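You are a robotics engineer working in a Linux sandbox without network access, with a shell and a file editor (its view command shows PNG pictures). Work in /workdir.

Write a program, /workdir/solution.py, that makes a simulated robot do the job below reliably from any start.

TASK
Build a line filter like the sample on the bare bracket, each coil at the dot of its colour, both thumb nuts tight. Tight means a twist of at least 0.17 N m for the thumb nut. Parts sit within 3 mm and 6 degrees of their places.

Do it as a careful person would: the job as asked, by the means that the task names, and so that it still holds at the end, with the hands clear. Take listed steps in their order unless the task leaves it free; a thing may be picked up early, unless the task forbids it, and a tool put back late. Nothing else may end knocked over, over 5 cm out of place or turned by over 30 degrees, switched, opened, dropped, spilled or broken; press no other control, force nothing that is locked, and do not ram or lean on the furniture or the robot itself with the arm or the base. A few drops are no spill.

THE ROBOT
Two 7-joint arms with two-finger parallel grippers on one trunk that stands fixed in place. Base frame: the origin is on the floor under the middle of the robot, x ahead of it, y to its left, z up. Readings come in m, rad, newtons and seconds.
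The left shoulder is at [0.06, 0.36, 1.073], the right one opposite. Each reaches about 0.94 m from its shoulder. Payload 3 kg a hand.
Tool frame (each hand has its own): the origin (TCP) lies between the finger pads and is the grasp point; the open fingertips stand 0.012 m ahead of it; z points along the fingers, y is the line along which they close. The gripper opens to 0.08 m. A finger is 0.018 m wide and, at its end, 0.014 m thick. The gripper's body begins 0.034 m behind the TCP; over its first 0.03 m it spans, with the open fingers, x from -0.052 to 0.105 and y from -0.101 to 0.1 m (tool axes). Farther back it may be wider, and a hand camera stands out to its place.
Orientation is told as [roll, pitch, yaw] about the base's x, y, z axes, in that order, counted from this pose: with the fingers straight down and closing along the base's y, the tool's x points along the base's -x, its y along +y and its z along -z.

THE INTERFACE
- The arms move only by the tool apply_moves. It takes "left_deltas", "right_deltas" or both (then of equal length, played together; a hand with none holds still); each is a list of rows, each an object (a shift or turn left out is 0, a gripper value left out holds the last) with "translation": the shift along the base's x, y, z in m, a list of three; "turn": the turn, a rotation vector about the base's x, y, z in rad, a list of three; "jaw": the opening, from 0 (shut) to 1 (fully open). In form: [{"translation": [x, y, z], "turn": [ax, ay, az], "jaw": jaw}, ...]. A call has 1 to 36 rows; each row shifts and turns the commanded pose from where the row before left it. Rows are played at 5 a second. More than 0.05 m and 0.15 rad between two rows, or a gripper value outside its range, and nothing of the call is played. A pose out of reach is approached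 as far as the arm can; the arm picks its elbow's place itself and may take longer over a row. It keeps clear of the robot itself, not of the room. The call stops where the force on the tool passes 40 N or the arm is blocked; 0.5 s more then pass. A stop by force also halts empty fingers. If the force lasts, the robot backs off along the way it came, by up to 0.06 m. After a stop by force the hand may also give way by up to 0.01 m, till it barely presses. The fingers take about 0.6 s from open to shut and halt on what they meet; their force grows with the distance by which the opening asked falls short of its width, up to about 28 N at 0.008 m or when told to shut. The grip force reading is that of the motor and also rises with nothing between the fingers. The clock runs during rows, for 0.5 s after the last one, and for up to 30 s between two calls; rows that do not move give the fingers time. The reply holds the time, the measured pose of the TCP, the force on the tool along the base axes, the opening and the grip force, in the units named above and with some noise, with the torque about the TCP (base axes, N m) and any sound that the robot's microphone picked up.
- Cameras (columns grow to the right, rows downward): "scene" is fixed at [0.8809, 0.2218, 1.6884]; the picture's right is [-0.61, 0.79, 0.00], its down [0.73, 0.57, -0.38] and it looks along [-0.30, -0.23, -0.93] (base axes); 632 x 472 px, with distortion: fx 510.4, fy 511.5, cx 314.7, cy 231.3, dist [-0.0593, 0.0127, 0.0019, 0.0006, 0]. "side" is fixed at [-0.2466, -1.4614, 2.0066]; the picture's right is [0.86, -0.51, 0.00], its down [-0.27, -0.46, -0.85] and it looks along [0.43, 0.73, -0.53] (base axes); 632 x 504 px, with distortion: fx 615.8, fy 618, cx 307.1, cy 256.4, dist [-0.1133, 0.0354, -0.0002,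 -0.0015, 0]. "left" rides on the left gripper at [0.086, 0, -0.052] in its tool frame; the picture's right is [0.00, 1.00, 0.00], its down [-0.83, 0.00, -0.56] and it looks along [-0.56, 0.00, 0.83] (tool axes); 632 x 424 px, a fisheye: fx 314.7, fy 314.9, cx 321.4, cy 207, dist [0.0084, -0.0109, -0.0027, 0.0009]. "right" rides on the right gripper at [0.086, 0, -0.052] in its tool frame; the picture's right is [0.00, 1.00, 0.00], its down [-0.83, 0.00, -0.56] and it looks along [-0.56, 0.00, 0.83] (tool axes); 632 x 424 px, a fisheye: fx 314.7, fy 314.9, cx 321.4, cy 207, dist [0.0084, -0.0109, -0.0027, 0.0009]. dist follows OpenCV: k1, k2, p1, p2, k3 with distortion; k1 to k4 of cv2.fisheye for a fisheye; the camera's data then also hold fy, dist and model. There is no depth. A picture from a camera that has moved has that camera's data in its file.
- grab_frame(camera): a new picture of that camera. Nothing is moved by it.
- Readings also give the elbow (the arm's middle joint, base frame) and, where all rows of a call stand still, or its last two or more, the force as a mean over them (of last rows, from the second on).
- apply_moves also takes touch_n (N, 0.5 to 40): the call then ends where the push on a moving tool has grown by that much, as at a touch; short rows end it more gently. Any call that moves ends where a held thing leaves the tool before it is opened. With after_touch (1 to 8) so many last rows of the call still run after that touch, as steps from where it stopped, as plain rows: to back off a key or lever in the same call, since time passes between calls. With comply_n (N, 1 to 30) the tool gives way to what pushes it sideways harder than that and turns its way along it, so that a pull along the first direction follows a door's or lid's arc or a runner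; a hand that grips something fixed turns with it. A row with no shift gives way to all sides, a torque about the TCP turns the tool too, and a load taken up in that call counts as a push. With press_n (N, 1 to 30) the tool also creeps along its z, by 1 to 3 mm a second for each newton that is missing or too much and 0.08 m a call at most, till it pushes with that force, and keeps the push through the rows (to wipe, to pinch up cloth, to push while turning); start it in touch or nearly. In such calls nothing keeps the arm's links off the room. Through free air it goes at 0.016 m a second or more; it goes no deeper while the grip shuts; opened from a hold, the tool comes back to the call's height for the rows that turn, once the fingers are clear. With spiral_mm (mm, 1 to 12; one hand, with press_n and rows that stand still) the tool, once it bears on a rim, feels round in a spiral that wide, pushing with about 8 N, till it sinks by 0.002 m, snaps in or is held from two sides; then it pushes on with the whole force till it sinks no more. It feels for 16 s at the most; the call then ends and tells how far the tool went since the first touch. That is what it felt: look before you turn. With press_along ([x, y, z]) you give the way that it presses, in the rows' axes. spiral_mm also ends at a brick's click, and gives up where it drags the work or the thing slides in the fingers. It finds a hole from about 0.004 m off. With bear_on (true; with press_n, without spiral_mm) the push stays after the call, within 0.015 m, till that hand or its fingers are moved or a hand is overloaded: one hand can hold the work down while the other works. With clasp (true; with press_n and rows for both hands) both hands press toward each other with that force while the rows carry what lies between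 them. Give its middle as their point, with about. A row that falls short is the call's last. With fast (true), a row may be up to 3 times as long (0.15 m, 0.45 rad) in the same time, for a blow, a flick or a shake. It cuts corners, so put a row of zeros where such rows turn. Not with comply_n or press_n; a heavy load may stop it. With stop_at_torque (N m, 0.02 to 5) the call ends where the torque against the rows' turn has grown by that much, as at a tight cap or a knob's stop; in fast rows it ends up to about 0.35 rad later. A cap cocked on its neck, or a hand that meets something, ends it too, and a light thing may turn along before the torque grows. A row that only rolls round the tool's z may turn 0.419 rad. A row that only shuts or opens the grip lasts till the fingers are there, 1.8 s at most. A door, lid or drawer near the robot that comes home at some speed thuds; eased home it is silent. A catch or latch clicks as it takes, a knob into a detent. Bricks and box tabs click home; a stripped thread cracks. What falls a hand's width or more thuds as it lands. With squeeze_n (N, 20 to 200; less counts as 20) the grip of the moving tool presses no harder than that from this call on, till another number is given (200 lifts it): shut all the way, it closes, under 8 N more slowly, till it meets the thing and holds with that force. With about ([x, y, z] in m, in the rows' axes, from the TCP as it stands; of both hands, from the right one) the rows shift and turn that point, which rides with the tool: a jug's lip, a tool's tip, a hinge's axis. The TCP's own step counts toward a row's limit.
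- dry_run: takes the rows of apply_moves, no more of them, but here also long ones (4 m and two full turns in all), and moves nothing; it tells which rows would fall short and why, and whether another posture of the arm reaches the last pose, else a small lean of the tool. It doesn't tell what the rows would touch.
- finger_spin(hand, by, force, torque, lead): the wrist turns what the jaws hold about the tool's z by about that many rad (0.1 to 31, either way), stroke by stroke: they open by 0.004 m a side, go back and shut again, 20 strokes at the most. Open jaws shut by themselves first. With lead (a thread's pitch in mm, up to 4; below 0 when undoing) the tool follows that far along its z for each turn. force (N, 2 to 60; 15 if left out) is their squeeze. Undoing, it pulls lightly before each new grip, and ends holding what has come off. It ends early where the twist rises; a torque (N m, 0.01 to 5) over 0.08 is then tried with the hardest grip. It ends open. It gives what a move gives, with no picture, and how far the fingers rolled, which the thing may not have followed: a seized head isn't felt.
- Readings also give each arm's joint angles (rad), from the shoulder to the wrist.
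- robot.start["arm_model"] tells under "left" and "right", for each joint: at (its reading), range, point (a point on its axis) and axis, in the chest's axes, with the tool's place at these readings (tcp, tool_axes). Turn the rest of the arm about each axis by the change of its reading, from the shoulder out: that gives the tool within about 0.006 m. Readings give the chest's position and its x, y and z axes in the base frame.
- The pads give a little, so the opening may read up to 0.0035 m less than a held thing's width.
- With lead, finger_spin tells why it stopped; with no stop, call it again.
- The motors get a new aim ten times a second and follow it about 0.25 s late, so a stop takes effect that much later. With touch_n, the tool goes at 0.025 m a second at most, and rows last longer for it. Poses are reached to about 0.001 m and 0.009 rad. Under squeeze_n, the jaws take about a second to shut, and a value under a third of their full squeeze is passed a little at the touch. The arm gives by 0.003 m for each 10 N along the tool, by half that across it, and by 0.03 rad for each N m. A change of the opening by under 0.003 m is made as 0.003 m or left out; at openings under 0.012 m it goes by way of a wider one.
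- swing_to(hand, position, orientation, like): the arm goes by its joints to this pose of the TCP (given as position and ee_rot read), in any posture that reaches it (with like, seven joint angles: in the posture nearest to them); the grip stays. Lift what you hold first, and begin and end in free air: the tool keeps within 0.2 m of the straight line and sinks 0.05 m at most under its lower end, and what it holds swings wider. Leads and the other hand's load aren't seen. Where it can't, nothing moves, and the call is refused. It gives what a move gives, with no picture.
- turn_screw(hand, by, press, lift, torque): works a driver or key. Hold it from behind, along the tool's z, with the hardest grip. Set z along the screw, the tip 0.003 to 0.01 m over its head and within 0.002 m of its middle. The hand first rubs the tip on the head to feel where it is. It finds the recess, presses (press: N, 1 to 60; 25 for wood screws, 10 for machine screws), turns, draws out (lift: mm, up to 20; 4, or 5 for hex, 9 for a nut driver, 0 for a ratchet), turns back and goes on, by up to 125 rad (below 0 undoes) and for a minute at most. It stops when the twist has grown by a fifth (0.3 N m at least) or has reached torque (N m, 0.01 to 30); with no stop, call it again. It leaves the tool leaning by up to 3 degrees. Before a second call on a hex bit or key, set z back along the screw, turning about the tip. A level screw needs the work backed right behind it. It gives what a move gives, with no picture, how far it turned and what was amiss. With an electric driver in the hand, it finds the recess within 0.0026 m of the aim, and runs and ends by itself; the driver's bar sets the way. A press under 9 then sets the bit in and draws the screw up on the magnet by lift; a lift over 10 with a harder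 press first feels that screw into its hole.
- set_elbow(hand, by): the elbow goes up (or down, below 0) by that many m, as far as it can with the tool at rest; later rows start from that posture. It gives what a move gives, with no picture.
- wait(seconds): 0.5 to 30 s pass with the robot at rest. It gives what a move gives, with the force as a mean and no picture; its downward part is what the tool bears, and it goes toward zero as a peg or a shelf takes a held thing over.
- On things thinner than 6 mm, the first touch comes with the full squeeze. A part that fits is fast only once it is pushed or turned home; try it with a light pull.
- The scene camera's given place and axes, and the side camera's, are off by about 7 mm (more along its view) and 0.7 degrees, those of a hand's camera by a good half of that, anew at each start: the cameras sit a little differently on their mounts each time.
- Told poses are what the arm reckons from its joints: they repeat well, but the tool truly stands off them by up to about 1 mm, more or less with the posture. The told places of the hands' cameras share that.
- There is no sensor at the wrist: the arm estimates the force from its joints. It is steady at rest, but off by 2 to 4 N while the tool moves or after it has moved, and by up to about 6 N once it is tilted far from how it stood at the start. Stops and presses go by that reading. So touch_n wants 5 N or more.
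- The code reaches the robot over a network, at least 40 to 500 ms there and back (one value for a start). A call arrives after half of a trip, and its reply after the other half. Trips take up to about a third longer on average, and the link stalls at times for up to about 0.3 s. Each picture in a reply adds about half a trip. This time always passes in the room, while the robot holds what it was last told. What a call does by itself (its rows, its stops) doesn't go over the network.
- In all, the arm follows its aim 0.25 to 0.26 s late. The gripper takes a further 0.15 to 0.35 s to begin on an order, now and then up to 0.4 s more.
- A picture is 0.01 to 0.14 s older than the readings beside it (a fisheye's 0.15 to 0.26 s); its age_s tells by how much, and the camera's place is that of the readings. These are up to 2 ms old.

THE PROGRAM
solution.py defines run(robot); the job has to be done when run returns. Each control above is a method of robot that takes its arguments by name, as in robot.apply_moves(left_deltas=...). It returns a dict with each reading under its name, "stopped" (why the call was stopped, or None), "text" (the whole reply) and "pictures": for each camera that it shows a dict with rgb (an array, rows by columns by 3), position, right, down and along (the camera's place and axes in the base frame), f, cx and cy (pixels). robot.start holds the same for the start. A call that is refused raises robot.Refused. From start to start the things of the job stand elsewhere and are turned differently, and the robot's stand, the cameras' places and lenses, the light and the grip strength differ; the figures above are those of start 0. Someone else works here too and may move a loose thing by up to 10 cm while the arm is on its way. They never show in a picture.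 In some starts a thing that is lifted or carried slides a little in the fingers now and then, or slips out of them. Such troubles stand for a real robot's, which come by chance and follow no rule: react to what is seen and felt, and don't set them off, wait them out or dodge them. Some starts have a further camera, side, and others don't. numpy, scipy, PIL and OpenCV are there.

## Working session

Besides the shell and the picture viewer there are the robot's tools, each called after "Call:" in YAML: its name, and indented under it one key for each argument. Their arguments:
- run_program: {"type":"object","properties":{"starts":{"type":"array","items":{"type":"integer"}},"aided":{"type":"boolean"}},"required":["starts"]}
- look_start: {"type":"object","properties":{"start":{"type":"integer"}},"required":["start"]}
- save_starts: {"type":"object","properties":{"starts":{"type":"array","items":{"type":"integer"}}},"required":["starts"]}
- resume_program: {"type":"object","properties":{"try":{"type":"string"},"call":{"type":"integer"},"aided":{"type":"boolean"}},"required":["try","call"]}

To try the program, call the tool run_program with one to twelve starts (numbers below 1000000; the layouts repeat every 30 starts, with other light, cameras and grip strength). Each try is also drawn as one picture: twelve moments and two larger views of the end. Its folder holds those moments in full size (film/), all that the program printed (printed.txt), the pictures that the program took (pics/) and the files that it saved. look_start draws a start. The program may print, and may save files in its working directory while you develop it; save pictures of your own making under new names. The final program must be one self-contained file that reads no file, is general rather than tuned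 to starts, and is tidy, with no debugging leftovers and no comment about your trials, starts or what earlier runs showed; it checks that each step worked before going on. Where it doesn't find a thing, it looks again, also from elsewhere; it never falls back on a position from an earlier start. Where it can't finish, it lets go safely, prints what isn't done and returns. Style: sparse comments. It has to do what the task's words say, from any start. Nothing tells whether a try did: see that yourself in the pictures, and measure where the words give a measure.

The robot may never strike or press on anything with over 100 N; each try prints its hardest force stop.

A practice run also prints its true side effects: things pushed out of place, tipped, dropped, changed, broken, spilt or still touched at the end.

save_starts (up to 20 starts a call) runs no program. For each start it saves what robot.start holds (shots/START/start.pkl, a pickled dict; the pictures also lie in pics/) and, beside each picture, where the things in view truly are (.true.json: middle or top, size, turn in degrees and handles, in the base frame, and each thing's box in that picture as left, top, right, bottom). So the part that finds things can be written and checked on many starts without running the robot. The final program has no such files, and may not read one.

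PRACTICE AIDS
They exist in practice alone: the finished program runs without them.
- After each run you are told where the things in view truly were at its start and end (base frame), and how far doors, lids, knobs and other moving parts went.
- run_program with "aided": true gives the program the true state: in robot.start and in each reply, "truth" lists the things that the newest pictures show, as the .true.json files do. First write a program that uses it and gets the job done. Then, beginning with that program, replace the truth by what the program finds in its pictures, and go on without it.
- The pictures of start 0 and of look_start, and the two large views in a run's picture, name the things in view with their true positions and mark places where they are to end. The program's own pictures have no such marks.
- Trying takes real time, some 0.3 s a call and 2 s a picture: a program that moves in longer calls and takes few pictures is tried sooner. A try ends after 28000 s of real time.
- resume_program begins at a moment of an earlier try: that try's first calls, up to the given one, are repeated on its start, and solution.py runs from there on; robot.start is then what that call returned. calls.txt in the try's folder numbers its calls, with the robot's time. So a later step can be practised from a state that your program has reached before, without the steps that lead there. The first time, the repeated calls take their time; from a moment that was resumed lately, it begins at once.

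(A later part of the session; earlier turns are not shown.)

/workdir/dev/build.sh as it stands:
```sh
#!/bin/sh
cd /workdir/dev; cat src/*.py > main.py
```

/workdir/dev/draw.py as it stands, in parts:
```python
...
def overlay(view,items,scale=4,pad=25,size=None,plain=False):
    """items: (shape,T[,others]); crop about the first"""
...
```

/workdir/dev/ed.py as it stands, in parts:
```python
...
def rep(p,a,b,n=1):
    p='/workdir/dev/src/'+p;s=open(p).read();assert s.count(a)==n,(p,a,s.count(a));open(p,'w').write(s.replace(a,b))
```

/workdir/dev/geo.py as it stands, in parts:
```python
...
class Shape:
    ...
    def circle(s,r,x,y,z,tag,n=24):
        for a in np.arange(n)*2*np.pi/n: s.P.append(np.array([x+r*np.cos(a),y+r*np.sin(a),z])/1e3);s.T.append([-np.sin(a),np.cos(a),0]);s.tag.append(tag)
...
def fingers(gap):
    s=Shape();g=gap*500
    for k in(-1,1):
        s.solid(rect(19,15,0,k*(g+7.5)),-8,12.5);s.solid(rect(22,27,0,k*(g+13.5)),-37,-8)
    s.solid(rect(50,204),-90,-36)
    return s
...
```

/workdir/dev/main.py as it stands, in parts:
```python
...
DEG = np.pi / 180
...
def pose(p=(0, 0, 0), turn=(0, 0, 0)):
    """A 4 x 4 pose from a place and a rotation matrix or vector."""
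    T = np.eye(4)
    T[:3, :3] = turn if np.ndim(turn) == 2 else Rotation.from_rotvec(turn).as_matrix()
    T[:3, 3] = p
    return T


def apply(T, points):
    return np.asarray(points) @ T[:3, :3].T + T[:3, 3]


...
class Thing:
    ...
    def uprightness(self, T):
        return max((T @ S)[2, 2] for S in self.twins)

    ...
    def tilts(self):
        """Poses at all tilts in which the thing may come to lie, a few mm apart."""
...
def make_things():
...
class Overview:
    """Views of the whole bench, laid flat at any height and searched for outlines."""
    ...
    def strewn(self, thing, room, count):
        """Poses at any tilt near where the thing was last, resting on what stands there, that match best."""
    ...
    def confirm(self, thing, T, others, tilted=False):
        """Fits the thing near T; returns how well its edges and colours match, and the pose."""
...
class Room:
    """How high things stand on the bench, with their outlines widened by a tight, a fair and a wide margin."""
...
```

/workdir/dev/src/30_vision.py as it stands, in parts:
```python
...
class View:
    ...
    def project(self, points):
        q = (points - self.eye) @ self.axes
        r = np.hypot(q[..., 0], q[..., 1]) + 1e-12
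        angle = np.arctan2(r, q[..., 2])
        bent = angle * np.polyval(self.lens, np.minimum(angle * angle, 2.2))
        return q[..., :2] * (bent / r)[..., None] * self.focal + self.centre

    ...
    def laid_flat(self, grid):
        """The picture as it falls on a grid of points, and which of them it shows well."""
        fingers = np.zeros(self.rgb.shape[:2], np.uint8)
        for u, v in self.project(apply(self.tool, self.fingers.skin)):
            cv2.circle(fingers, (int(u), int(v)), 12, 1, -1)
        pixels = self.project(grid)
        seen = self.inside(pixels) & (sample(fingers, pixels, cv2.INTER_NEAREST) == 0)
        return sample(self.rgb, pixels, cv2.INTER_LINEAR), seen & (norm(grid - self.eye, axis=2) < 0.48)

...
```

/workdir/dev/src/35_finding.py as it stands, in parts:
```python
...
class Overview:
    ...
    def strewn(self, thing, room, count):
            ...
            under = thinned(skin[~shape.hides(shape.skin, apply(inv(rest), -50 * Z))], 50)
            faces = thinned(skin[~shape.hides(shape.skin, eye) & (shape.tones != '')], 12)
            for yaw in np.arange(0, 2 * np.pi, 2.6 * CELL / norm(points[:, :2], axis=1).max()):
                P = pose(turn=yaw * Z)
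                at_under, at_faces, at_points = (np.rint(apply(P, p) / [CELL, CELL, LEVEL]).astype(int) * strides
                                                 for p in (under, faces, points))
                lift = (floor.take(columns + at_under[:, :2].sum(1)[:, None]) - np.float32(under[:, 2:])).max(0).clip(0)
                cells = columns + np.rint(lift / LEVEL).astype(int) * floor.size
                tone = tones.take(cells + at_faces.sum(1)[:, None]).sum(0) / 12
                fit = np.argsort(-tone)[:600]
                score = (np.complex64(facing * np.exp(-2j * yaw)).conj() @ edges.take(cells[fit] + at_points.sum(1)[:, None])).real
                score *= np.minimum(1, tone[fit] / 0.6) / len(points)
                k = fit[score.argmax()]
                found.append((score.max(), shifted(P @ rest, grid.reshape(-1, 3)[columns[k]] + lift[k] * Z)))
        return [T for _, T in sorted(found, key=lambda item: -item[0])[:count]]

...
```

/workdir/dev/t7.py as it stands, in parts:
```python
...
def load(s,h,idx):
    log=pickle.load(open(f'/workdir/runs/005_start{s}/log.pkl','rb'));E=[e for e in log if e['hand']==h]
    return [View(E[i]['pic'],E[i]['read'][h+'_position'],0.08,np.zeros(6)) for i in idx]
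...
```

```bash
cd /workdir/dev; cat harness.py wrap.py sol_full.py ed.py; cat cases.py; ls cases; cat su.py
```

```text
"""dev: fault injection keyed by start number. 3000+: tip all things first; 4020+ (layout=(s-4020)%30): drop over the assembly"""
import re,os
from wrap import *
import wrap
S=int(re.search(r'start(\d+)',os.getcwd())[1]);rng=np.random.default_rng(S)
class Done(BaseException): pass
def tip_to(j,th,rest):
    room=j.room(th);G=j.grips_for(th,room)
    onward=grips_on(th,shifted(rest,[.7,0,BENCH]),j.hands,[0,-.5,.5])
    w=best_layover(th,ways_down(th,G,rest),onward,rest,j.free_spots(th,th.T,room)[:60],room)
    if w.grip: note('INJECT tip',th.name,rest[2,:3].round());j.relay(th,w)
    else: note('INJECT none',th.name)
    return w.grip
if 3000<=S<4020:
    @around(Job,'fetch_ahead')
    def _(old,j,t):
        todo=STATE.setdefault('todo',[n for n in ORDER if n!='green coil'])
        if not todo: return old(j,t)
        while todo:
            n=todo.pop();th=j.things[n];k=len(todo)
            if th.T is None or th.uprightness(th.T)<.9: continue
            rest=th.rests[1+(S+k)%(len(th.rests)-1)]
            if n=='core' and S%3==0: rest=th.rests[1]
            if rest[2,2]<-.9 and n!='strap': tip_to(j,th,th.rests[2 if th.round else 1])
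            tip_to(j,th,rest)
        for n in ORDER:
            if j.things[n].last is not None: j.things[n].T=None
        raise Trouble('INJECTED')
if S>=3000 and S<6000:
    @around(Job,'screw_down')
    def _(old,j,nut,h):
        note('left',j.centre_on(nut,h));h.go(shifted(h.aim,.03*Z),stride=.01);j.built.append(nut)
if 4020<=S<6000:
    @around(Job,'mount')
    def _(old,j,h,goal):
        th=h.load;k=ORDER.index(th.name);done=STATE.setdefault('dropped',set())
        if k<(0,1,3,4,5,5)[S%6] or k in done: return old(j,h,goal)
        done.add(k);STATE['since']=0
        T=goal@inv(h.held);T=shifted(T,[*rng.normal(0,.022,2),0])
        T=shifted(T,(j.clear_height(h,T,h.gap,j.room())-T[2,3])*Z)
        way=(T-h.aim)[:3,3]*[1,1,0];way*=.05/norm(way)
        j.travel(h,shifted(T,-way));h.load=None
        h.move(shifted(T,way),stride=.025,jaw=h.gap+.012)
        note('INJECT drop',th.name);raise Trouble('INJECTED')
    @around(Job,'take_stock')
    def _(old,j):
        STATE['since']=STATE.get('since',0)+1
        if STATE['since']>STATE.get('patience',2): raise Done()
        return old(j)
@around(Job,'locate')
def _(old,j,o):
    r=old(j,o);seen={}
    for e in LOG[-8:]:
        for t in e['truth'] or []:
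            if t['name'] in NAMES or t['name']=='thumb nut': seen[t['name'],tuple(t['centre'])]=t
    for t in seen.values():
        if t.get('tilt',0)>3 or t['foot_top_z'][0]>.762 and not any(norm(apply(b.T,b.middle)-t['centre'])<.004 for b in j.built): note('   TRUTH',t['name'],t['centre'],t['yaw'],t.get('tilt'),t['foot_top_z'])
    checkpoint(j,str(STATE['robot'].n+STATE.get('n0',0)))
    return r
def full(robot):
    try: wrap.full(robot)
    except Done: pass
"""dev wrapper: logs and traces"""
import sys,pickle,copy,os,traceback,functools,time; sys.path.insert(0,'/workdir/dev')
import importlib.util
SRC='/workdir/dev/main.py'
from truth import *
import main
LOG=[];STATE={}
def fmt(T,F=None):
    if F is not None: T=inv(F)@T
    return f"{(T[:3,3]*1e3).round(1)}{(rotvec(T)/DEG).round(1)}"
class Spy:
    def __init__(s,r): s.r=r;s.start=r.start;s.n=0;s.t=0;s.last=None;s.Refused=r.Refused
    def __getattr__(s,k):
        f=getattr(s.r,k)
        def g(**a):
            d=f(**a);s.n+=1;s.t=d.get('time_s',s.t);s.last=d
            if d.get('stopped') and 'as much as was asked' not in d['stopped']: note('STOP',k,d['stopped'][:120])
            ex=[l for l in d['text'].split('\n') if not l.startswith(('left','right','chest','time','stopped'))] if k!='grab_frame' else []
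            if ex: note('   ',k,*ex)
            return d
        return g
TR=open('trace.txt','w') if 'runs' in os.getcwd() or not os.getcwd().startswith('/workdir/dev') else sys.stdout
def note(*a):
    r=STATE.get('robot');print(f'[{r.n} {r.t:.0f}s]' if r else '',*a,file=TR,flush=True)
def around(cls,name):
    def deco(fn):
        old=getattr(cls,name);setattr(cls,name,lambda *a,**k: fn(old,*a,**k))
    return deco
def tinit(s,*a): Exception.__init__(s,*a);note('TROUBLE',*a)
Trouble.__init__=tinit
@around(Hand,'look')
def _(old,h):
    v=old(h);j=STATE['job']
    LOG.append(dict(tag=sys._getframe(2).f_code.co_name+' '+(h.load.name if h.load else ''),hand=h.side,view=v,n=STATE['robot'].n,truth=STATE['robot'].last.get('truth'),W={n:None if t.T is None else t.T.copy() for n,t in j.things.items()},load=h.load and h.load.name,held=None if h.held is None else h.held.copy()))
    for e in LOG[:-24]: e['view'].fields={}
    v.idx=len(LOG)-1;return v
@around(Job,'refit')
def _(old,j,v,th,h,*a,**k):
    T=th.T.copy();ok=old(j,v,th,h,*a,**k);oth=j.others(th)+([(h.load.shape,v.tool@h.held)] if h.load else [])
    note(f'  #{v.idx} refit',th.name,ok,fmt(th.T,T),np.round(edge_score([v],th.shape,th.T,oth),2),'inB '+fmt(th.T,j.bracket.T) if th.T[2,3]>.772 else '');return ok
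@around(Job,'refit_load')
def _(old,j,v,h):
    T=h.held.copy();old(j,v,h);note(f'  #{v.idx} load',((h.held-T)[:3,3]*1e3).round(1),(rotvec(h.held@inv(T))/DEG).round(1),np.round(edge_score([v],h.load.shape,v.tool@h.held,j.others()),2))
@around(Job,'pick')
def _(old,j,th,g):
    tk=th.T@g.take
    note('PICK',th.name,g.hand.side,'cost',round(g.cost,1),'at',(g.tool[:3,3]*1e3).round(),'w',g.width,'lean',round(lean_of(th.T@g.tool)/DEG),'tilt',round(abs(tk[2,1])/DEG),'open',round(g.opening*1e3),'from',th.T[:3,3].round(3));old(j,th,g);note('  gap',g.hand.gap)
@around(Job,'set_down')
def _(old,j,h,goal,tipped,*a):
    note('SETDOWN',h.load.name,f'L{lean_of(tipped@inv(h.held))/DEG:.0f} tip{norm(rotvec(tipped@inv(goal)))/DEG:.0f} up{h.load.uprightness(goal):.0f}',fmt(goal));old(j,h,goal,tipped,*a)
@around(Job,'other_way_up')
def _(old,j,v,th,h):
    r=old(j,v,th,h)
    if r: note(f'  #{v.idx} OTHERWAY',th.name)
    return r
@around(Job,'drag')
def _(old,j,th,d):
    note('DRAG',th.name,d.hand.side,round(lean_of(d.start)/DEG),d.gap,d.way.round(3));old(j,th,d)
@around(Job,'twist')
def _(old,j,h):
    r=old(j,h);note('  TWIST',round(r,3));return r
@around(Job,'locate')
def _(old,j,o):
    t=time.process_time();r=old(j,o);note('LOCATE',r,f'{time.process_time()-t:.0f}s cpu',[(h.calibrated,round(h.bench,4)) for h in j.hands],j.red_side,*[f'{n}:{None if t.T is None else (t.T[:3,3]*1e3).round().astype(int).tolist()}'+('' if t.T is None or t.T[2,2]>.99 else f'up{t.T[2,:3].round(1)}') for n,t in j.things.items() if t not in j.built]);return r
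@around(Job,'advance')
def _(old,j,th):
    checkpoint(j,str(STATE['robot'].n+STATE.get('n0',0)));return old(j,th)
@around(Hand,'move')
def _(old,h,*st,**k):
    s=old(h,*st,**k);f=sys._getframe(2)
    if 'touch_n' in k and h.load and f.f_code.co_name!='ease': 
        L=f.f_locals;S=L['seat'][:3,3] if 'seat' in L else L['tool'][:3,3] if 'tool' in L else np.r_[h.T[:2,3],L['z']];note('   ',f.f_code.co_name,'stop' if s else 'free',((h.T[:3,3]-S)*1e3).round(1))
    return s
def save(j):
    for e in LOG: e['view'].fields={}
    pickle.dump(dict(log=LOG,W={n:t.T for n,t in j.things.items()},mounts={h.side:(h.mount,h.bench) for h in j.hands}),open('log.pkl','wb'))
@around(Job,'__init__')
def _(old,j,r): old(j,r);STATE['job']=j
def full(robot):
    STATE['robot']=r=Spy(robot)
    try: main.run(r)
    finally: save(STATE['job'])
def checkpoint(j,name):
    r=STATE['robot'];rs=[(o,o.robot) for o in (j,*j.hands)]
    for o,_ in rs:o.robot=None
    pickle.dump(j,open(f'job_{name}.pkl','wb'))
    for o,x in rs:o.robot=x
def restore(robot,path):
    r=Spy(robot);STATE['robot']=r;j=pickle.load(open(path,'rb'));STATE['job']=j;STATE['n0']=int(path.split('_')[-1][:-4])
    for o in (j,*j.hands):o.robot=r
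    for n,t in make_things().items():
        o=j.things[n];t.T,t.last=o.T,getattr(o,"last",None);o.__dict__.update(t.__dict__)
    j.doubts=[]
    return j
@around(Hand,'is_at')
def _(old,h,T,*a):
    r=old(h,T,*a)
    if not r and sys._getframe(2).f_code.co_name in('go','ease'): note('   OFF',STATE['robot'].last['stopped'],((h.T-T)[:3,3]*1e3).round(1),rotvec(h.T@inv(T)).round(3),'spare',np.round(h.spare(T),4),'q',STATE['robot'].last[h.side+'_joint angles'],'F',STATE['robot'].last[h.side+'_ft_force'])
    return r
import sys; sys.path.insert(0,'/workdir/dev')
import harness
def run(robot): harness.full(robot)
def sub(p,a,b,new):
    p='/workdir/dev/src/'+p;s=open(p).read();i=s.index(a);j=s.index(b,i) if b else len(s)
    open(p,'w').write(s[:i]+new+s[j:])
def rep(p,a,b,n=1):
    p='/workdir/dev/src/'+p;s=open(p).read();assert s.count(a)==n,(p,a,s.count(a));open(p,'w').write(s.replace(a,b))
"""collect odd-pose cases: (tag, groups, W, name, truth)"""
from truth import *
import re,os
def collect(run):
    log=pickle.load(open(f'/workdir/runs/{run}/log.pkl','rb'))['log'];out=[];seen=set();i=0
    while i+8<=len(log):
        if not all(e['tag']=='survey ' for e in log[i:i+8]): i+=1;continue
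        E=log[i:i+8];i+=8;W=E[0]['W'];tr={(t['name'],tuple(t['centre'])):t for e in E for t in e['truth'] or []}
        for key,t in tr.items():
            n=NAMES.get(t['name'],'nut' if t['name']=='thumb nut' else None)
            if n in(None,'bracket','sample') or key in seen or t['centre'][2]<.7: continue
            seen.add(key)
            if n=='nut':
                if any(W[m] is not None and norm(apply(W[m],[0,0,.0065])-t['centre'])<.003 and t.get('tilt',0)==0 for m in ORDER[-2:]): continue
                n='first nut' if W['first nut'] is None or W['second nut'] is not None else 'second nut'
            if W['bracket'] is None or (W[n] is not None and W[n][2,3]>.77 and norm(W[n][:2,3]-W['bracket'][:2,3])<.06 and t.get('tilt',0)%180<3): continue
            if t.get('tilt',0)%180>2 or t['foot_top_z'][0]>.762 or (t.get('tilt',0)==180 and n not in('yoke','red coil','green coil')):
                for e in E: e['view'].fields={}
                out.append((f'{run}_{i}',[[e['view'] for e in E[:4]],[e['view'] for e in E[4:]]],W,n,t))
    return out
if __name__=='__main__':
    os.makedirs('cases',exist_ok=True)
    for d in sys.argv[1:]:
        for f in sorted(glob.glob(f'/workdir/runs/{d}*/log.pkl')):
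            for c in collect(f.split('/')[-2]):
                t=c[4];odd=t.get('tilt',0)%90>2 and t.get('tilt',0)%90<88 or t['foot_top_z'][0]>.762
                name=f"{'odd' if odd else 'flat'}_{c[0].replace('start','')}_{c[3].replace(' ','')}"
                pickle.dump(c,open(f'cases/{name}.pkl','wb'));print(name,t['centre'],t.get('tilt'),t['foot_top_z'])
flat_024_12_42_firstnut.pkl
flat_024_7_36_yoke.pkl
flat_026_3016_19_redcoil.pkl
flat_026_3016_19_strap.pkl
flat_026_3018_26_core.pkl
flat_026_3018_44_core.pkl
flat_026_3019_26_core.pkl
flat_026_3019_35_core.pkl
flat_026_3020_19_core.pkl
flat_026_3020_19_redcoil.pkl
flat_026_3020_19_yoke.pkl
flat_026_3020_68_redcoil.pkl
flat_026_3020_77_redcoil.pkl
flat_026_3021_18_core.pkl
flat_026_3021_18_redcoil.pkl
flat_026_3021_27_core.pkl
flat_026_3023_27_core.pkl
flat_026_3023_27_redcoil.pkl
flat_026_3023_73_firstnut.pkl
flat_026_4044_17_core.pkl
flat_026_4044_42_greencoil.pkl
flat_026_4045_21_redcoil.pkl
flat_026_4045_34_redcoil.pkl
odd_024_12_68_firstnut.pkl
odd_026_3016_19_core.pkl
odd_026_3021_68_strap.pkl
odd_026_4045_47_greencoil.pkl
odd_026_4047_51_firstnut.pkl
odd_026_4049_32_firstnut.pkl
import sys,re,glob
for d in [a for a in sys.argv[1:] if a[0]!='-']:
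  for f in sorted(glob.glob(f'/workdir/runs/{d}*/trace.txt' if '_' not in d else f'/workdir/runs/{d}/trace.txt')):
    print('==',f.split('/')[-2]);out='';seen=set()
    for l in open(f):
        m=re.match(r'\[(\d+) (\d+)s\] +(.*)',l)
        if not m: continue
        n,t,s=m.groups()
        if s.startswith('PICK'):
            g=re.match(r'PICK (.*) (left|right) cost (\S+) at \[(.*?)\] w (\S+) lean (\S+) tilt (\S+) open (\S+)',s).groups()
            out+=f'\n[{n}] {g[0]} {g[1][0]} c{g[2]}'+(f' at{"".join(g[3].replace(".",",").split())} w{float(g[4])*1e3:.0f} L{g[5]} T{g[6]} o{g[7]}' if float(g[2])>1.5 else '')
        elif s.startswith('feel_in stop'): out+='.'
        elif s.startswith('lower'): out+=' IN' if abs(float(s.strip(']').split()[-1]))<2 else ' low!'
        elif s.startswith('TWIST'): out+=' tw'+s.split()[1][1:4]
        elif s.startswith('TROUBLE'): out+=f' [{n}]!!'+s[8:]
        elif s.startswith('SETDOWN'): out+=' DOWN('+re.search(r'L\d+ tip\S+ up\S+',s)[0]+')'
        elif s.startswith('INJECT'): out+=f'\n[{n}] '+s
        elif s.startswith('TRUTH'):
            if s not in seen and ('] 180 [' not in s and ' 180 [' not in s or 'nut' in s or 'strap' in s): out+=' T:'+re.sub(r'laminated |filter |thumb |clamp |TRUTH |,','',s)
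            seen.add(s)
        elif s.startswith('set_down stop') and abs(float(s.strip(']').split()[-1]))>2.5: out+=' z'+s.strip(']').split()[-1]
        elif s.startswith('DRAG'): out+=f'\n[{n}] '+s
        elif s.startswith('LOCATE'):
            x=' {'+s[7]+' '+' '.join(re.findall(r'\w+:None|\w+:\[[^\]]*\]up\[[^\]]*\]',s)).replace(',','').replace('.','').replace('-0','0')+'}'
            k=re.sub(r'\d\b','',x)
            if ('False' in s[:14] or 'up[' in s or 'None' in s) and k not in seen: out+=x
            seen.add(k)
        elif 'refit' in s and 'False' in s: out+=' '+s.split()[0]+'F'
        elif ' load ' in s:
            v=[float(x) for x in re.findall(r'-?\d+\.\d*',s)]
            if max(map(abs,v[:3]))>1.5 or max(map(abs,v[3:6]))>1.5 or v[6]<.5: out+=f' {s.split()[0]}load{v[:7]}'.replace(', ',',')
        elif s.startswith('STOP') and 'twist' not in s and 'left the tool' not in s: out+=' STOP('+s[17:70]+')'
    print('\n'.join(l[:330] for l in out.strip().split('\n') if '-a' in sys.argv or not re.fullmatch(r'\[\d+\] [a-z ]+ c[\d.]+ IN( tw\S+)*',l)))
```

```bash
cd /workdir/dev; ls; cat t15.py; cat t24.py; cat truth.py; cat draw.py; ls ../runs | tail -50; df -h /workdir | tail -1
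```

```text
__pycache__
a.txt
b.txt
base.py
build.sh
cam.py
cases
cases.py
coilside.pkl
data.py
dims.py
dims2.py
draw.py
ed.py
geo.py
harness.py
lab.py
main.py
mont.py
mounts.pkl
mounts2.pkl
mounts3.pkl
ortho.py
sh.py
show.py
sol_aided1.py
sol_full.py
src
src_old1
src_old2
su.py
t1.py
t10.py
t11.py
t12.py
t13.py
t14.py
t15.py
t16.py
t17.py
t18.py
t19.py
t2.py
t20.py
t21.py
t22.py
t23.py
t24.py
t25.py
t26.py
t27.py
t28.py
t29.py
t3.py
t30.py
t31.py
t32.py
t4.py
t5.py
t6.py
t7.py
t8.py
t9.py
truth.py
v.png
v2.png
wrap.py
from data import *
import time
for k,(run,s,G,L) in enumerate(surveys(sys.argv[1])):
    if k%2!=int(sys.argv[2]):continue
    W=make_things();O=Overview(G);t=time.time();out=[]
    for n,th in W.items():
        oth=[(x.shape,x.T) for x in W.values() if x.T is not None];room=Room([apply(T,sh.skin) for sh,T in oth])
        C=O.candidates(th.shape,np.eye(4),0.01 if th.round else np.pi,30)
        C=[T for T in C if (room.gaps(th.cloud(T))[:,0]<-3*MM).mean()<.35][:6 if th.grips else 2]
        R=[O.confirm(th,T,oth) for T in C];tr=[L.get(n)] if not th.round else [L['first nut'],L['second nut']]
        good=[any(T is not None and norm((T-r[2])[:2,3])<.004 for T in tr) for r in R]
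        f=[r for r,g in zip(R,good) if not g];f=max(f,key=lambda r:r[0]*(.3+r[1])) if f else (0,0)
        g=[(i,r) for i,(r,g) in enumerate(zip(R,good)) if g]
        out.append(n[:3]+' '+','.join(f'{i}:{r[0]:.2f}/{r[1]:.2f}' for i,r in g[:1])+f' x{f[0]:.2f}/{f[1]:.2f}|')
        if g: th.T=g[0][1][2]
    B=W['bracket'].T;oth=[(x.shape,x.T) for x in W.values() if x.T is not None and x.name!='bracket']
    print(run[4:],*out,np.round([O.dot_contrast(B@pose(turn=a*Z),oth) for a in(0,np.pi)],2),round(time.time()-t),flush=True)
from draw import *;import glob,time
class J(Job):
    def __init__(s): s.things=make_things();s.bracket=s.things['bracket'];s.built=[]
class H: pass
j=J()
for run,i in (('020_start10',12),('020_start10',36),('020_start17',32),('020_start6',41),('020_start17',33),('020_start10',48),('020_start10',57),('020_start10',23),('020_start22',15),('020_start6',22)):
    d=pickle.load(open(f'/workdir/runs/{run}/log.pkl','rb'));e=d['log'][i];v=e['view']
    for n,T in e['W'].items(): j.things[n].T=T
    h=H();h.load=e['load'] and j.things[e['load']];h.held=e['held'];h.bench=d['mounts'][e['hand']][1];t=time.time()
    if h.load:
        T=h.held.copy();j.refit_load(v,h);print(run,i,((h.held-T)[:3,3]*1e3).round(1),(rotvec(h.held@inv(T))/DEG).round(1),edge_score([v],h.load.shape,v.tool@h.held,j.others()),time.time()-t)
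    else:
        th=j.bracket if 'bracket' in e['tag'] else min([t for t in j.things.values() if t.T is not None and t.grips],key=lambda t:norm(t.T[:2,3]-v.tool[:2,3]))
        T=th.T.copy();ok=j.refit(v,th,h,(2,6) if th is j.bracket else (2,5,12),.3);print(run,i,th.name,ok,((th.T-T)[:3,3]*1e3).round(1),(rotvec(th.T@inv(T))/DEG).round(1),edge_score([v],th.shape,th.T,j.others(th)),time.time()-t)
import pickle,json,glob,sys
sys.path.insert(0,'/workdir/dev')
from main import *
np.set_printoptions(suppress=True,linewidth=170)
NAMES={'filter bracket':'bracket','laminated core':'core','laminated yoke':'yoke','clamp strap':'strap','red filter coil':'red coil','green filter coil':'green coil','sample filter':'sample'}
def from_truth(lst):
    out={};nuts=[]
    for t in lst:
        T=pose([*t['centre'][:2],BENCH],[0,0,t['yaw']*DEG])
        if t['name']=='thumb nut':
            if all(norm(T[:3,3]-n[:3,3])>.005 for n in nuts): nuts.append(T)
        elif t['name'] in NAMES: out[NAMES[t['name']]]=T
    out.update(zip(('first nut','second nut'),nuts));return out
def layout(s):
    lst=[t for f in glob.glob(f'/workdir/shots/{s%30}/pics/*.true.json') for t in json.load(open(f))['things']]
    out=from_truth(lst)
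    extra={10:(.8604,-.2367,-90),22:(.889,-.119,-109.5),12:(.86,-.135,-90),15:(.81,-.085,-90),17:(.86,-.035,-90)}
    if 'sample' not in out and s%30 in extra: x,y,a=extra[s%30];out['sample']=pose([x,y,BENCH],[0,0,a*DEG])
    return out
class Fake:
    def __init__(s,n): s.start=pickle.load(open(f'/workdir/shots/{n}/start.pkl','rb'))
from truth import *
def overlay(view,items,scale=4,pad=25,size=None,plain=False):
    """items: (shape,T[,others]); crop about the first"""
    allp=[view.edges(*it)[1] for it in items]
    c=view.project(apply(items[0][1],items[0][0].skin))
    lo=c.min(0)-pad;hi=c.max(0)+pad
    if size is not None: m=(lo+hi)/2;lo=m-size/2;hi=m+size/2
    lo=np.floor(lo);w,h=(hi-lo).astype(int)
    M=np.array([[scale,0,-lo[0]*scale+(scale-1)/2],[0,scale,-lo[1]*scale+(scale-1)/2]],float)
    im=cv2.warpAffine(np.ascontiguousarray(view.rgb[...,::-1]),M,(int(w*scale),int(h*scale)),flags=cv2.INTER_CUBIC)
    if not plain:
      for k,p in enumerate(allp):
        for q in p:
            u=(q-lo)*scale+(scale-1)/2
            cv2.circle(im,(int(u[0]*16),int(u[1]*16)),14,[(255,0,255),(255,255,0),(0,255,0),(0,0,255)][k%4],-1,cv2.LINE_AA,4)
    return np.ascontiguousarray(im[::-1,::-1])
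010_start29
011_start0
011_start14
011_start18
012_start0
013_start18
014_start18
015_start18
016_start18
017_start10
017_start13
017_start22
017_start3
018_start3
019_start3
020_start10
020_start13
020_start17
020_start22
020_start25
020_start27
020_start6
020_start8
021_start13
022_start13
023_start13
024_start0
024_start1
024_start10
024_start11
024_start12
024_start2
024_start4
024_start5
024_start7
024_start9
025_start14
025_start15
026_start3016
026_start3018
026_start3019
026_start3020
026_start3021
026_start3023
026_start4044
026_start4045
026_start4046
026_start4047
026_start4048
026_start4049
/dev/vda        252G  6.4G   75G   8% /
```

```bash
cd /workdir/dev; sh build.sh; cat > t33.py <<'EOF'
from draw import *;import time
files=sorted(glob.glob('cases/'+sys.argv[1]+'*.pkl'));rng=np.random.default_rng(0);ims=[]
for f in files:
    tag,groups,W,name,t=pickle.load(open(f,'rb'))
    things=make_things()
    for n,T in W.items(): things[n].T=T
    th=things[name];th.T=None;th.last=np.array(t['centre'])+[*rng.uniform(-.05,.05,2),.05]
    oth=[(x.shape,x.T) for x in things.values() if x.T is not None];room=Room([apply(T,s.skin) for s,T in oth])
    O=Overview(groups);t0=time.time();C=O.strewn(th,room,12);t1=time.time()
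    R=[O.confirm(th,T,oth,True) for T in C]
    print(f[6:-4],t['centre'],t.get('tilt'),t['foot_top_z'],f'{t1-t0:.0f}+{time.time()-t1:.0f}s')
    print('   ',' '.join(f"{m:.2f}/{norm(apply(T,th.middle)-t['centre'])*1e3:.0f}/{np.arccos(th.uprightness(T))/DEG:.0f}" for m,T in R),flush=True)
    m,T=max(R,key=lambda r:r[0])
    vs=sorted(O.views,key=lambda v:norm(v.eye-T[:3,3]))[:2]
    for v in vs: ims.append(overlay(v,[(th.shape,T,oth)],3,size=110))
while len(ims)%4: ims.append(ims[0]*0)
ims=[cv2.resize(i,(330,330)) for i in ims]
cv2.imwrite('v.png',np.vstack([np.hstack(ims[i:i+4]) for i in range(0,len(ims),4)]))
EOF
export OMP_NUM_THREADS=1; timeout 560 python3 t33.py odd
```

```text
odd_024_12_68_firstnut [0.709, 0.161, 0.861] 145 [0.848, 0.875] 38+4s
    0.58/0/145 0.56/4/33 0.33/5/5 0.42/3/15 0.43/3/14 0.57/0/145 0.28/3/11 0.41/2/167 0.30/3/11 0.45/6/13 0.57/0/145 0.44/6/12Traceback (most recent call last):
  File "/workdir/dev/t33.py", line 9, in <module>
    O=Overview(groups);t0=time.time();C=O.strewn(th,room,12);t1=time.time()
                                        ~~~~~~~~^^^^^^^^^^^^
  File "/workdir/dev/main.py", line 743, in strewn
    score = (np.complex64(facing * np.exp(-2j * yaw)).conj() @ edges.take(cells[fit] + at_points.sum(1)[:, None])).real
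                                                               ~~~~~~~~~~^^^^^^^^^^^^^^^^^^^^^^^^^^^^^^^^^^^^^^^^
IndexError: index 2421271 is out of bounds for axis 0 with size 2400000
```

```bash
cd /workdir/dev; python3 - <<'EOF'
from ed import *
rep('30_vision.py','''        fingers = np.zeros(self.rgb.shape[:2], np.uint8)
        for u, v in self.project(apply(self.tool, self.fingers.skin)):
            cv2.circle(fingers, (int(u), int(v)), 12, 1, -1)
        pixels = self.project(grid)
''','''        fingers = np.zeros(self.rgb.shape[:2], np.uint8)
        for u, v in self.project(apply(self.tool, self.fingers.skin[::3])):
            cv2.circle(fingers, (int(u), int(v)), 13, 1, -1)
        pixels = self.project(grid)
''')
rep('35_finding.py','edges.take(cells[fit] + at_points.sum(1)[:, None])',"edges.take(cells[fit] + at_points.sum(1)[:, None], mode='clip')")
rep('35_finding.py','tones.take(cells + at_faces.sum(1)[:, None])',"tones.take(cells + at_faces.sum(1)[:, None], mode='clip')")
EOF
sh build.sh; export OMP_NUM_THREADS=1; timeout 560 python3 -m cProfile -s cumtime t33.py odd_026_3016 | head -40
```

```text
odd_026_3016_19_core [0.72, 0.238, 0.79] 4 [0.76, 0.821] 79+6s
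    0.48/1/4 0.17/58/94 0.28/52/95 0.32/53/95 0.48/1/4 0.27/5/11 0.48/1/4 0.21/64/97 0.24/57/179 0.21/54/90 0.33/67/109 0.33/58/97
         2899115 function calls (2882310 primitive calls) in 86.369 seconds

   Ordered by: cumulative time

   ncalls  tottime  percall  cumtime  percall filename:lineno(function)
    529/1    0.009    0.000   86.370   86.370 {built-in method builtins.exec}
        1    0.006    0.006   86.370   86.370 t33.py:1(<module>)
        1   10.945   10.945   79.189   79.189 main.py:718(strewn)
       60    2.067    0.034   32.117    0.535 main.py:651(edge_layer)
      960    1.875    0.002   23.861    0.025 main.py:416(laid_flat)
    39804   21.285    0.001   21.285    0.001 {method 'take' of 'numpy.ndarray' objects}
   156336   12.519    0.000   12.519    0.000 {method 'reduce' of 'numpy.ufunc' objects}
     6056   10.678    0.002   12.103    0.002 main.py:387(project)
      488    2.771    0.006   10.466    0.021 main.py:477(edge_field)
    55036    0.111    0.000    6.257    0.000 {method 'sum' of 'numpy.ndarray' objects}
    55036    0.051    0.000    6.146    0.000 _methods.py:49(_sum)
       12    0.001    0.000    5.829    0.486 main.py:768(confirm)
     5775    1.201    0.000    5.539    0.001 _linalg.py:2623(norm)
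       60    0.231    0.004    5.449    0.091 main.py:664(tone_layer)
     1490    1.957    0.001    4.564    0.003 main.py:402(inside)
       24    0.078    0.003    4.472    0.186 main.py:527(refine)
       72    0.008    0.000    2.769    0.038 __init__.py:1(<module>)
    13268    0.065    0.000    2.652    0.000 fromnumeric.py:1129(argsort)
    14037    0.060    0.000    2.598    0.000 fromnumeric.py:51(_wrapfunc)
     3072    0.029    0.000    2.592    0.001 main.py:473(sample)
    13268    2.509    0.000    2.509    0.000 {method 'argsort' of 'numpy.ndarray' objects}
      482    0.042    0.000    2.315    0.005 main.py:430(edges)
      530    0.098    0.000    2.247    0.004 main.py:408(sees)
     6095    1.630    0.000    2.229    0.000 main.py:143(hides)
    62184    0.114    0.000    2.088    0.000 {method 'max' of 'numpy.ndarray' objects}
     3072    2.043    0.001    2.043    0.001 {remap}
      384    0.396    0.001    1.975    0.005 main.py:455(nearest_edges)
    62184    0.048    0.000    1.974    0.000 _methods.py:41(_amax)
    30514    1.127    0.000    1.709    0.000 main.py:27(pose)
    13568    0.093    0.000    1.431    0.000 main.py:39(shifted)
      940    1.428    0.002    1.428    0.002 {GaussianBlur}
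     6056    1.269    0.000    1.422    0.000 _polynomial_impl.py:711(polyval)
    70145    1.313    0.000    1.313    0.000 {method 'astype' of 'numpy.ndarray' objects}
```

```bash
cd /workdir/dev; export OMP_NUM_THREADS=1; sed -i "s/cv2.imwrite('v.png'/cv2.imwrite(sys.argv[2] if len(sys.argv)>2 else 'v.png'/" t33.py; (timeout 560 python3 t33.py 'odd_026_3' v2.png > a.txt 2>&1 &); timeout 560 python3 t33.py 'odd_026_4' v.png; sleep 5; cat a.txt
```

```text
odd_026_4045_47_greencoil [0.738, 0.164, 0.799] 9 [0.775, 0.823] 37+5s
    0.76/1/9 0.77/2/8 0.76/1/9 0.76/2/8 0.77/2/8 0.76/1/9 0.76/1/9 0.76/2/8 0.42/5/17 0.42/5/17 0.76/1/9 0.55/4/11
odd_026_4047_51_firstnut [0.64, 0.078, 0.78] 0 [0.774, 0.787] 30+4s
    0.75/1/1 0.75/1/1 0.75/1/1 0.76/1/1 0.75/1/1 0.76/1/1 0.75/1/1 0.75/1/1 0.75/1/1 0.75/1/1 0.75/1/1 0.75/1/1
odd_026_4049_32_firstnut [0.604, 0.035, 0.856] 0 [0.849, 0.862] 31+3s
    0.76/1/1 0.76/1/1 0.77/1/1 0.77/1/1 0.76/1/1 0.76/1/1 0.76/1/1 0.76/1/1 0.76/1/1 0.77/1/1 0.76/1/1 0.76/1/1
odd_026_3016_19_core [0.72, 0.238, 0.79] 4 [0.76, 0.821] 73+5s
    0.48/1/4 0.17/58/94 0.28/52/95 0.32/53/95 0.48/1/4 0.27/5/11 0.48/1/4 0.21/64/97 0.24/57/179 0.21/54/90 0.33/67/109 0.33/58/97
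```

```bash
cd /workdir/dev; sleep 45; cat a.txt
```

```text
odd_026_3016_19_core [0.72, 0.238, 0.79] 4 [0.76, 0.821] 73+5s
    0.48/1/4 0.17/58/94 0.28/52/95 0.32/53/95 0.48/1/4 0.27/5/11 0.48/1/4 0.21/64/97 0.24/57/179 0.21/54/90 0.33/67/109 0.33/58/97
```

View /workdir/dev/v.png

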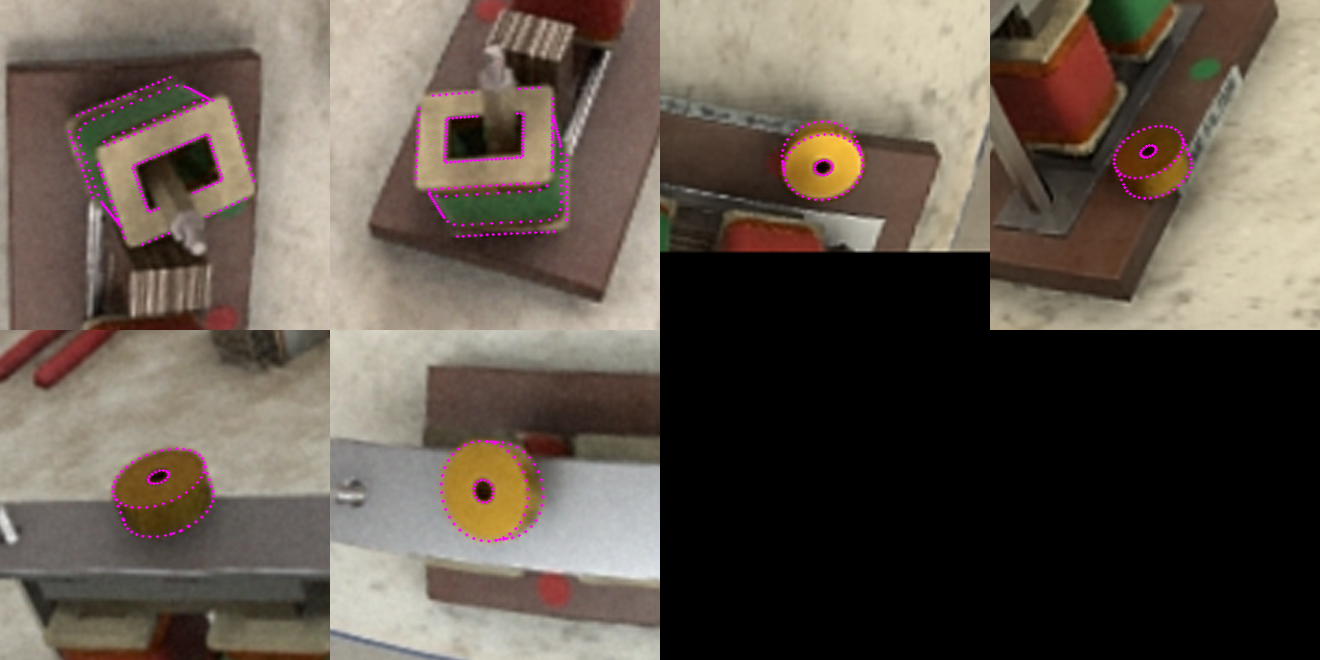

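```bash
cd /workdir/dev; cat a.txt; export OMP_NUM_THREADS=1; python3 -c "
from truth import *
for n,t in make_things().items():
    if t.grips: print(n,len(t.tilts()))
"; sleep 100; cat a.txt
```

```text
odd_026_3016_19_core [0.72, 0.238, 0.79] 4 [0.76, 0.821] 73+5s
    0.48/1/4 0.17/58/94 0.28/52/95 0.32/53/95 0.48/1/4 0.27/5/11 0.48/1/4 0.21/64/97 0.24/57/179 0.21/54/90 0.33/67/109 0.33/58/97
odd_026_3021_68_strap [0.739, 0.146, 0.767] 5 [0.758, 0.777] 84+4s
    0.18/35/51 0.17/35/54 0.16/38/53 0.23/41/57 0.16/34/69 0.17/35/65 0.18/33/43 0.14/31/77 0.21/42/57 0.27/24/93 0.16/35/67 0.18/33/79
red coil 100
green coil 100
first nut 11
second nut 11
core 265
strap 152
yoke 62
odd_026_3016_19_core [0.72, 0.238, 0.79] 4 [0.76, 0.821] 73+5s
    0.48/1/4 0.17/58/94 0.28/52/95 0.32/53/95 0.48/1/4 0.27/5/11 0.48/1/4 0.21/64/97 0.24/57/179 0.21/54/90 0.33/67/109 0.33/58/97
odd_026_3021_68_strap [0.739, 0.146, 0.767] 5 [0.758, 0.777] 84+4s
    0.18/35/51 0.17/35/54 0.16/38/53 0.23/41/57 0.16/34/69 0.17/35/65 0.18/33/43 0.14/31/77 0.21/42/57 0.27/24/93 0.16/35/67 0.18/33/79
```

```bash
cd /workdir/dev; export OMP_NUM_THREADS=1; cat > t34.py <<'EOF'
from draw import *
tag,groups,W,name,t=pickle.load(open('cases/odd_026_3021_68_strap.pkl','rb'))
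print(t,{n:None if T is None else T[:3,3].round(3) for n,T in W.items()})
things=make_things();th=things[name];T=pose([*t['centre'][:2],BENCH+.002],[0,0,t['yaw']*DEG])
vs=sorted(groups[0]+groups[1],key=lambda v:norm(v.eye-T[:3,3]))[:4]
ims=[overlay(v,[(th.shape,T)],2,size=260,plain=k%2) for k,v in enumerate(vs)]
cv2.imwrite('v.png',np.vstack([np.hstack(ims[:2]),np.hstack(ims[2:])]))
EOF
python3 t34.py
```

```text
{'name': 'clamp strap', 'centre': [0.739, 0.146, 0.767], 'size': [0.122, 0.029, 0.009], 'yaw': -141.0, 'tilt': 5, 'foot_top_z': [0.758, 0.777]} {'sample': array([ 0.81 , -0.185,  0.759]), 'bracket': array([0.639, 0.046, 0.759]), 'red coil': array([0.64 , 0.069, 0.83 ]), 'green coil': array([0.639, 0.021, 0.789]), 'first nut': array([ 0.726, -0.247,  0.759]), 'second nut': array([ 0.677, -0.178,  0.759]), 'core': array([0.64 , 0.045, 0.775]), 'strap': None, 'yoke': array([0.64 , 0.046, 0.832])}
```

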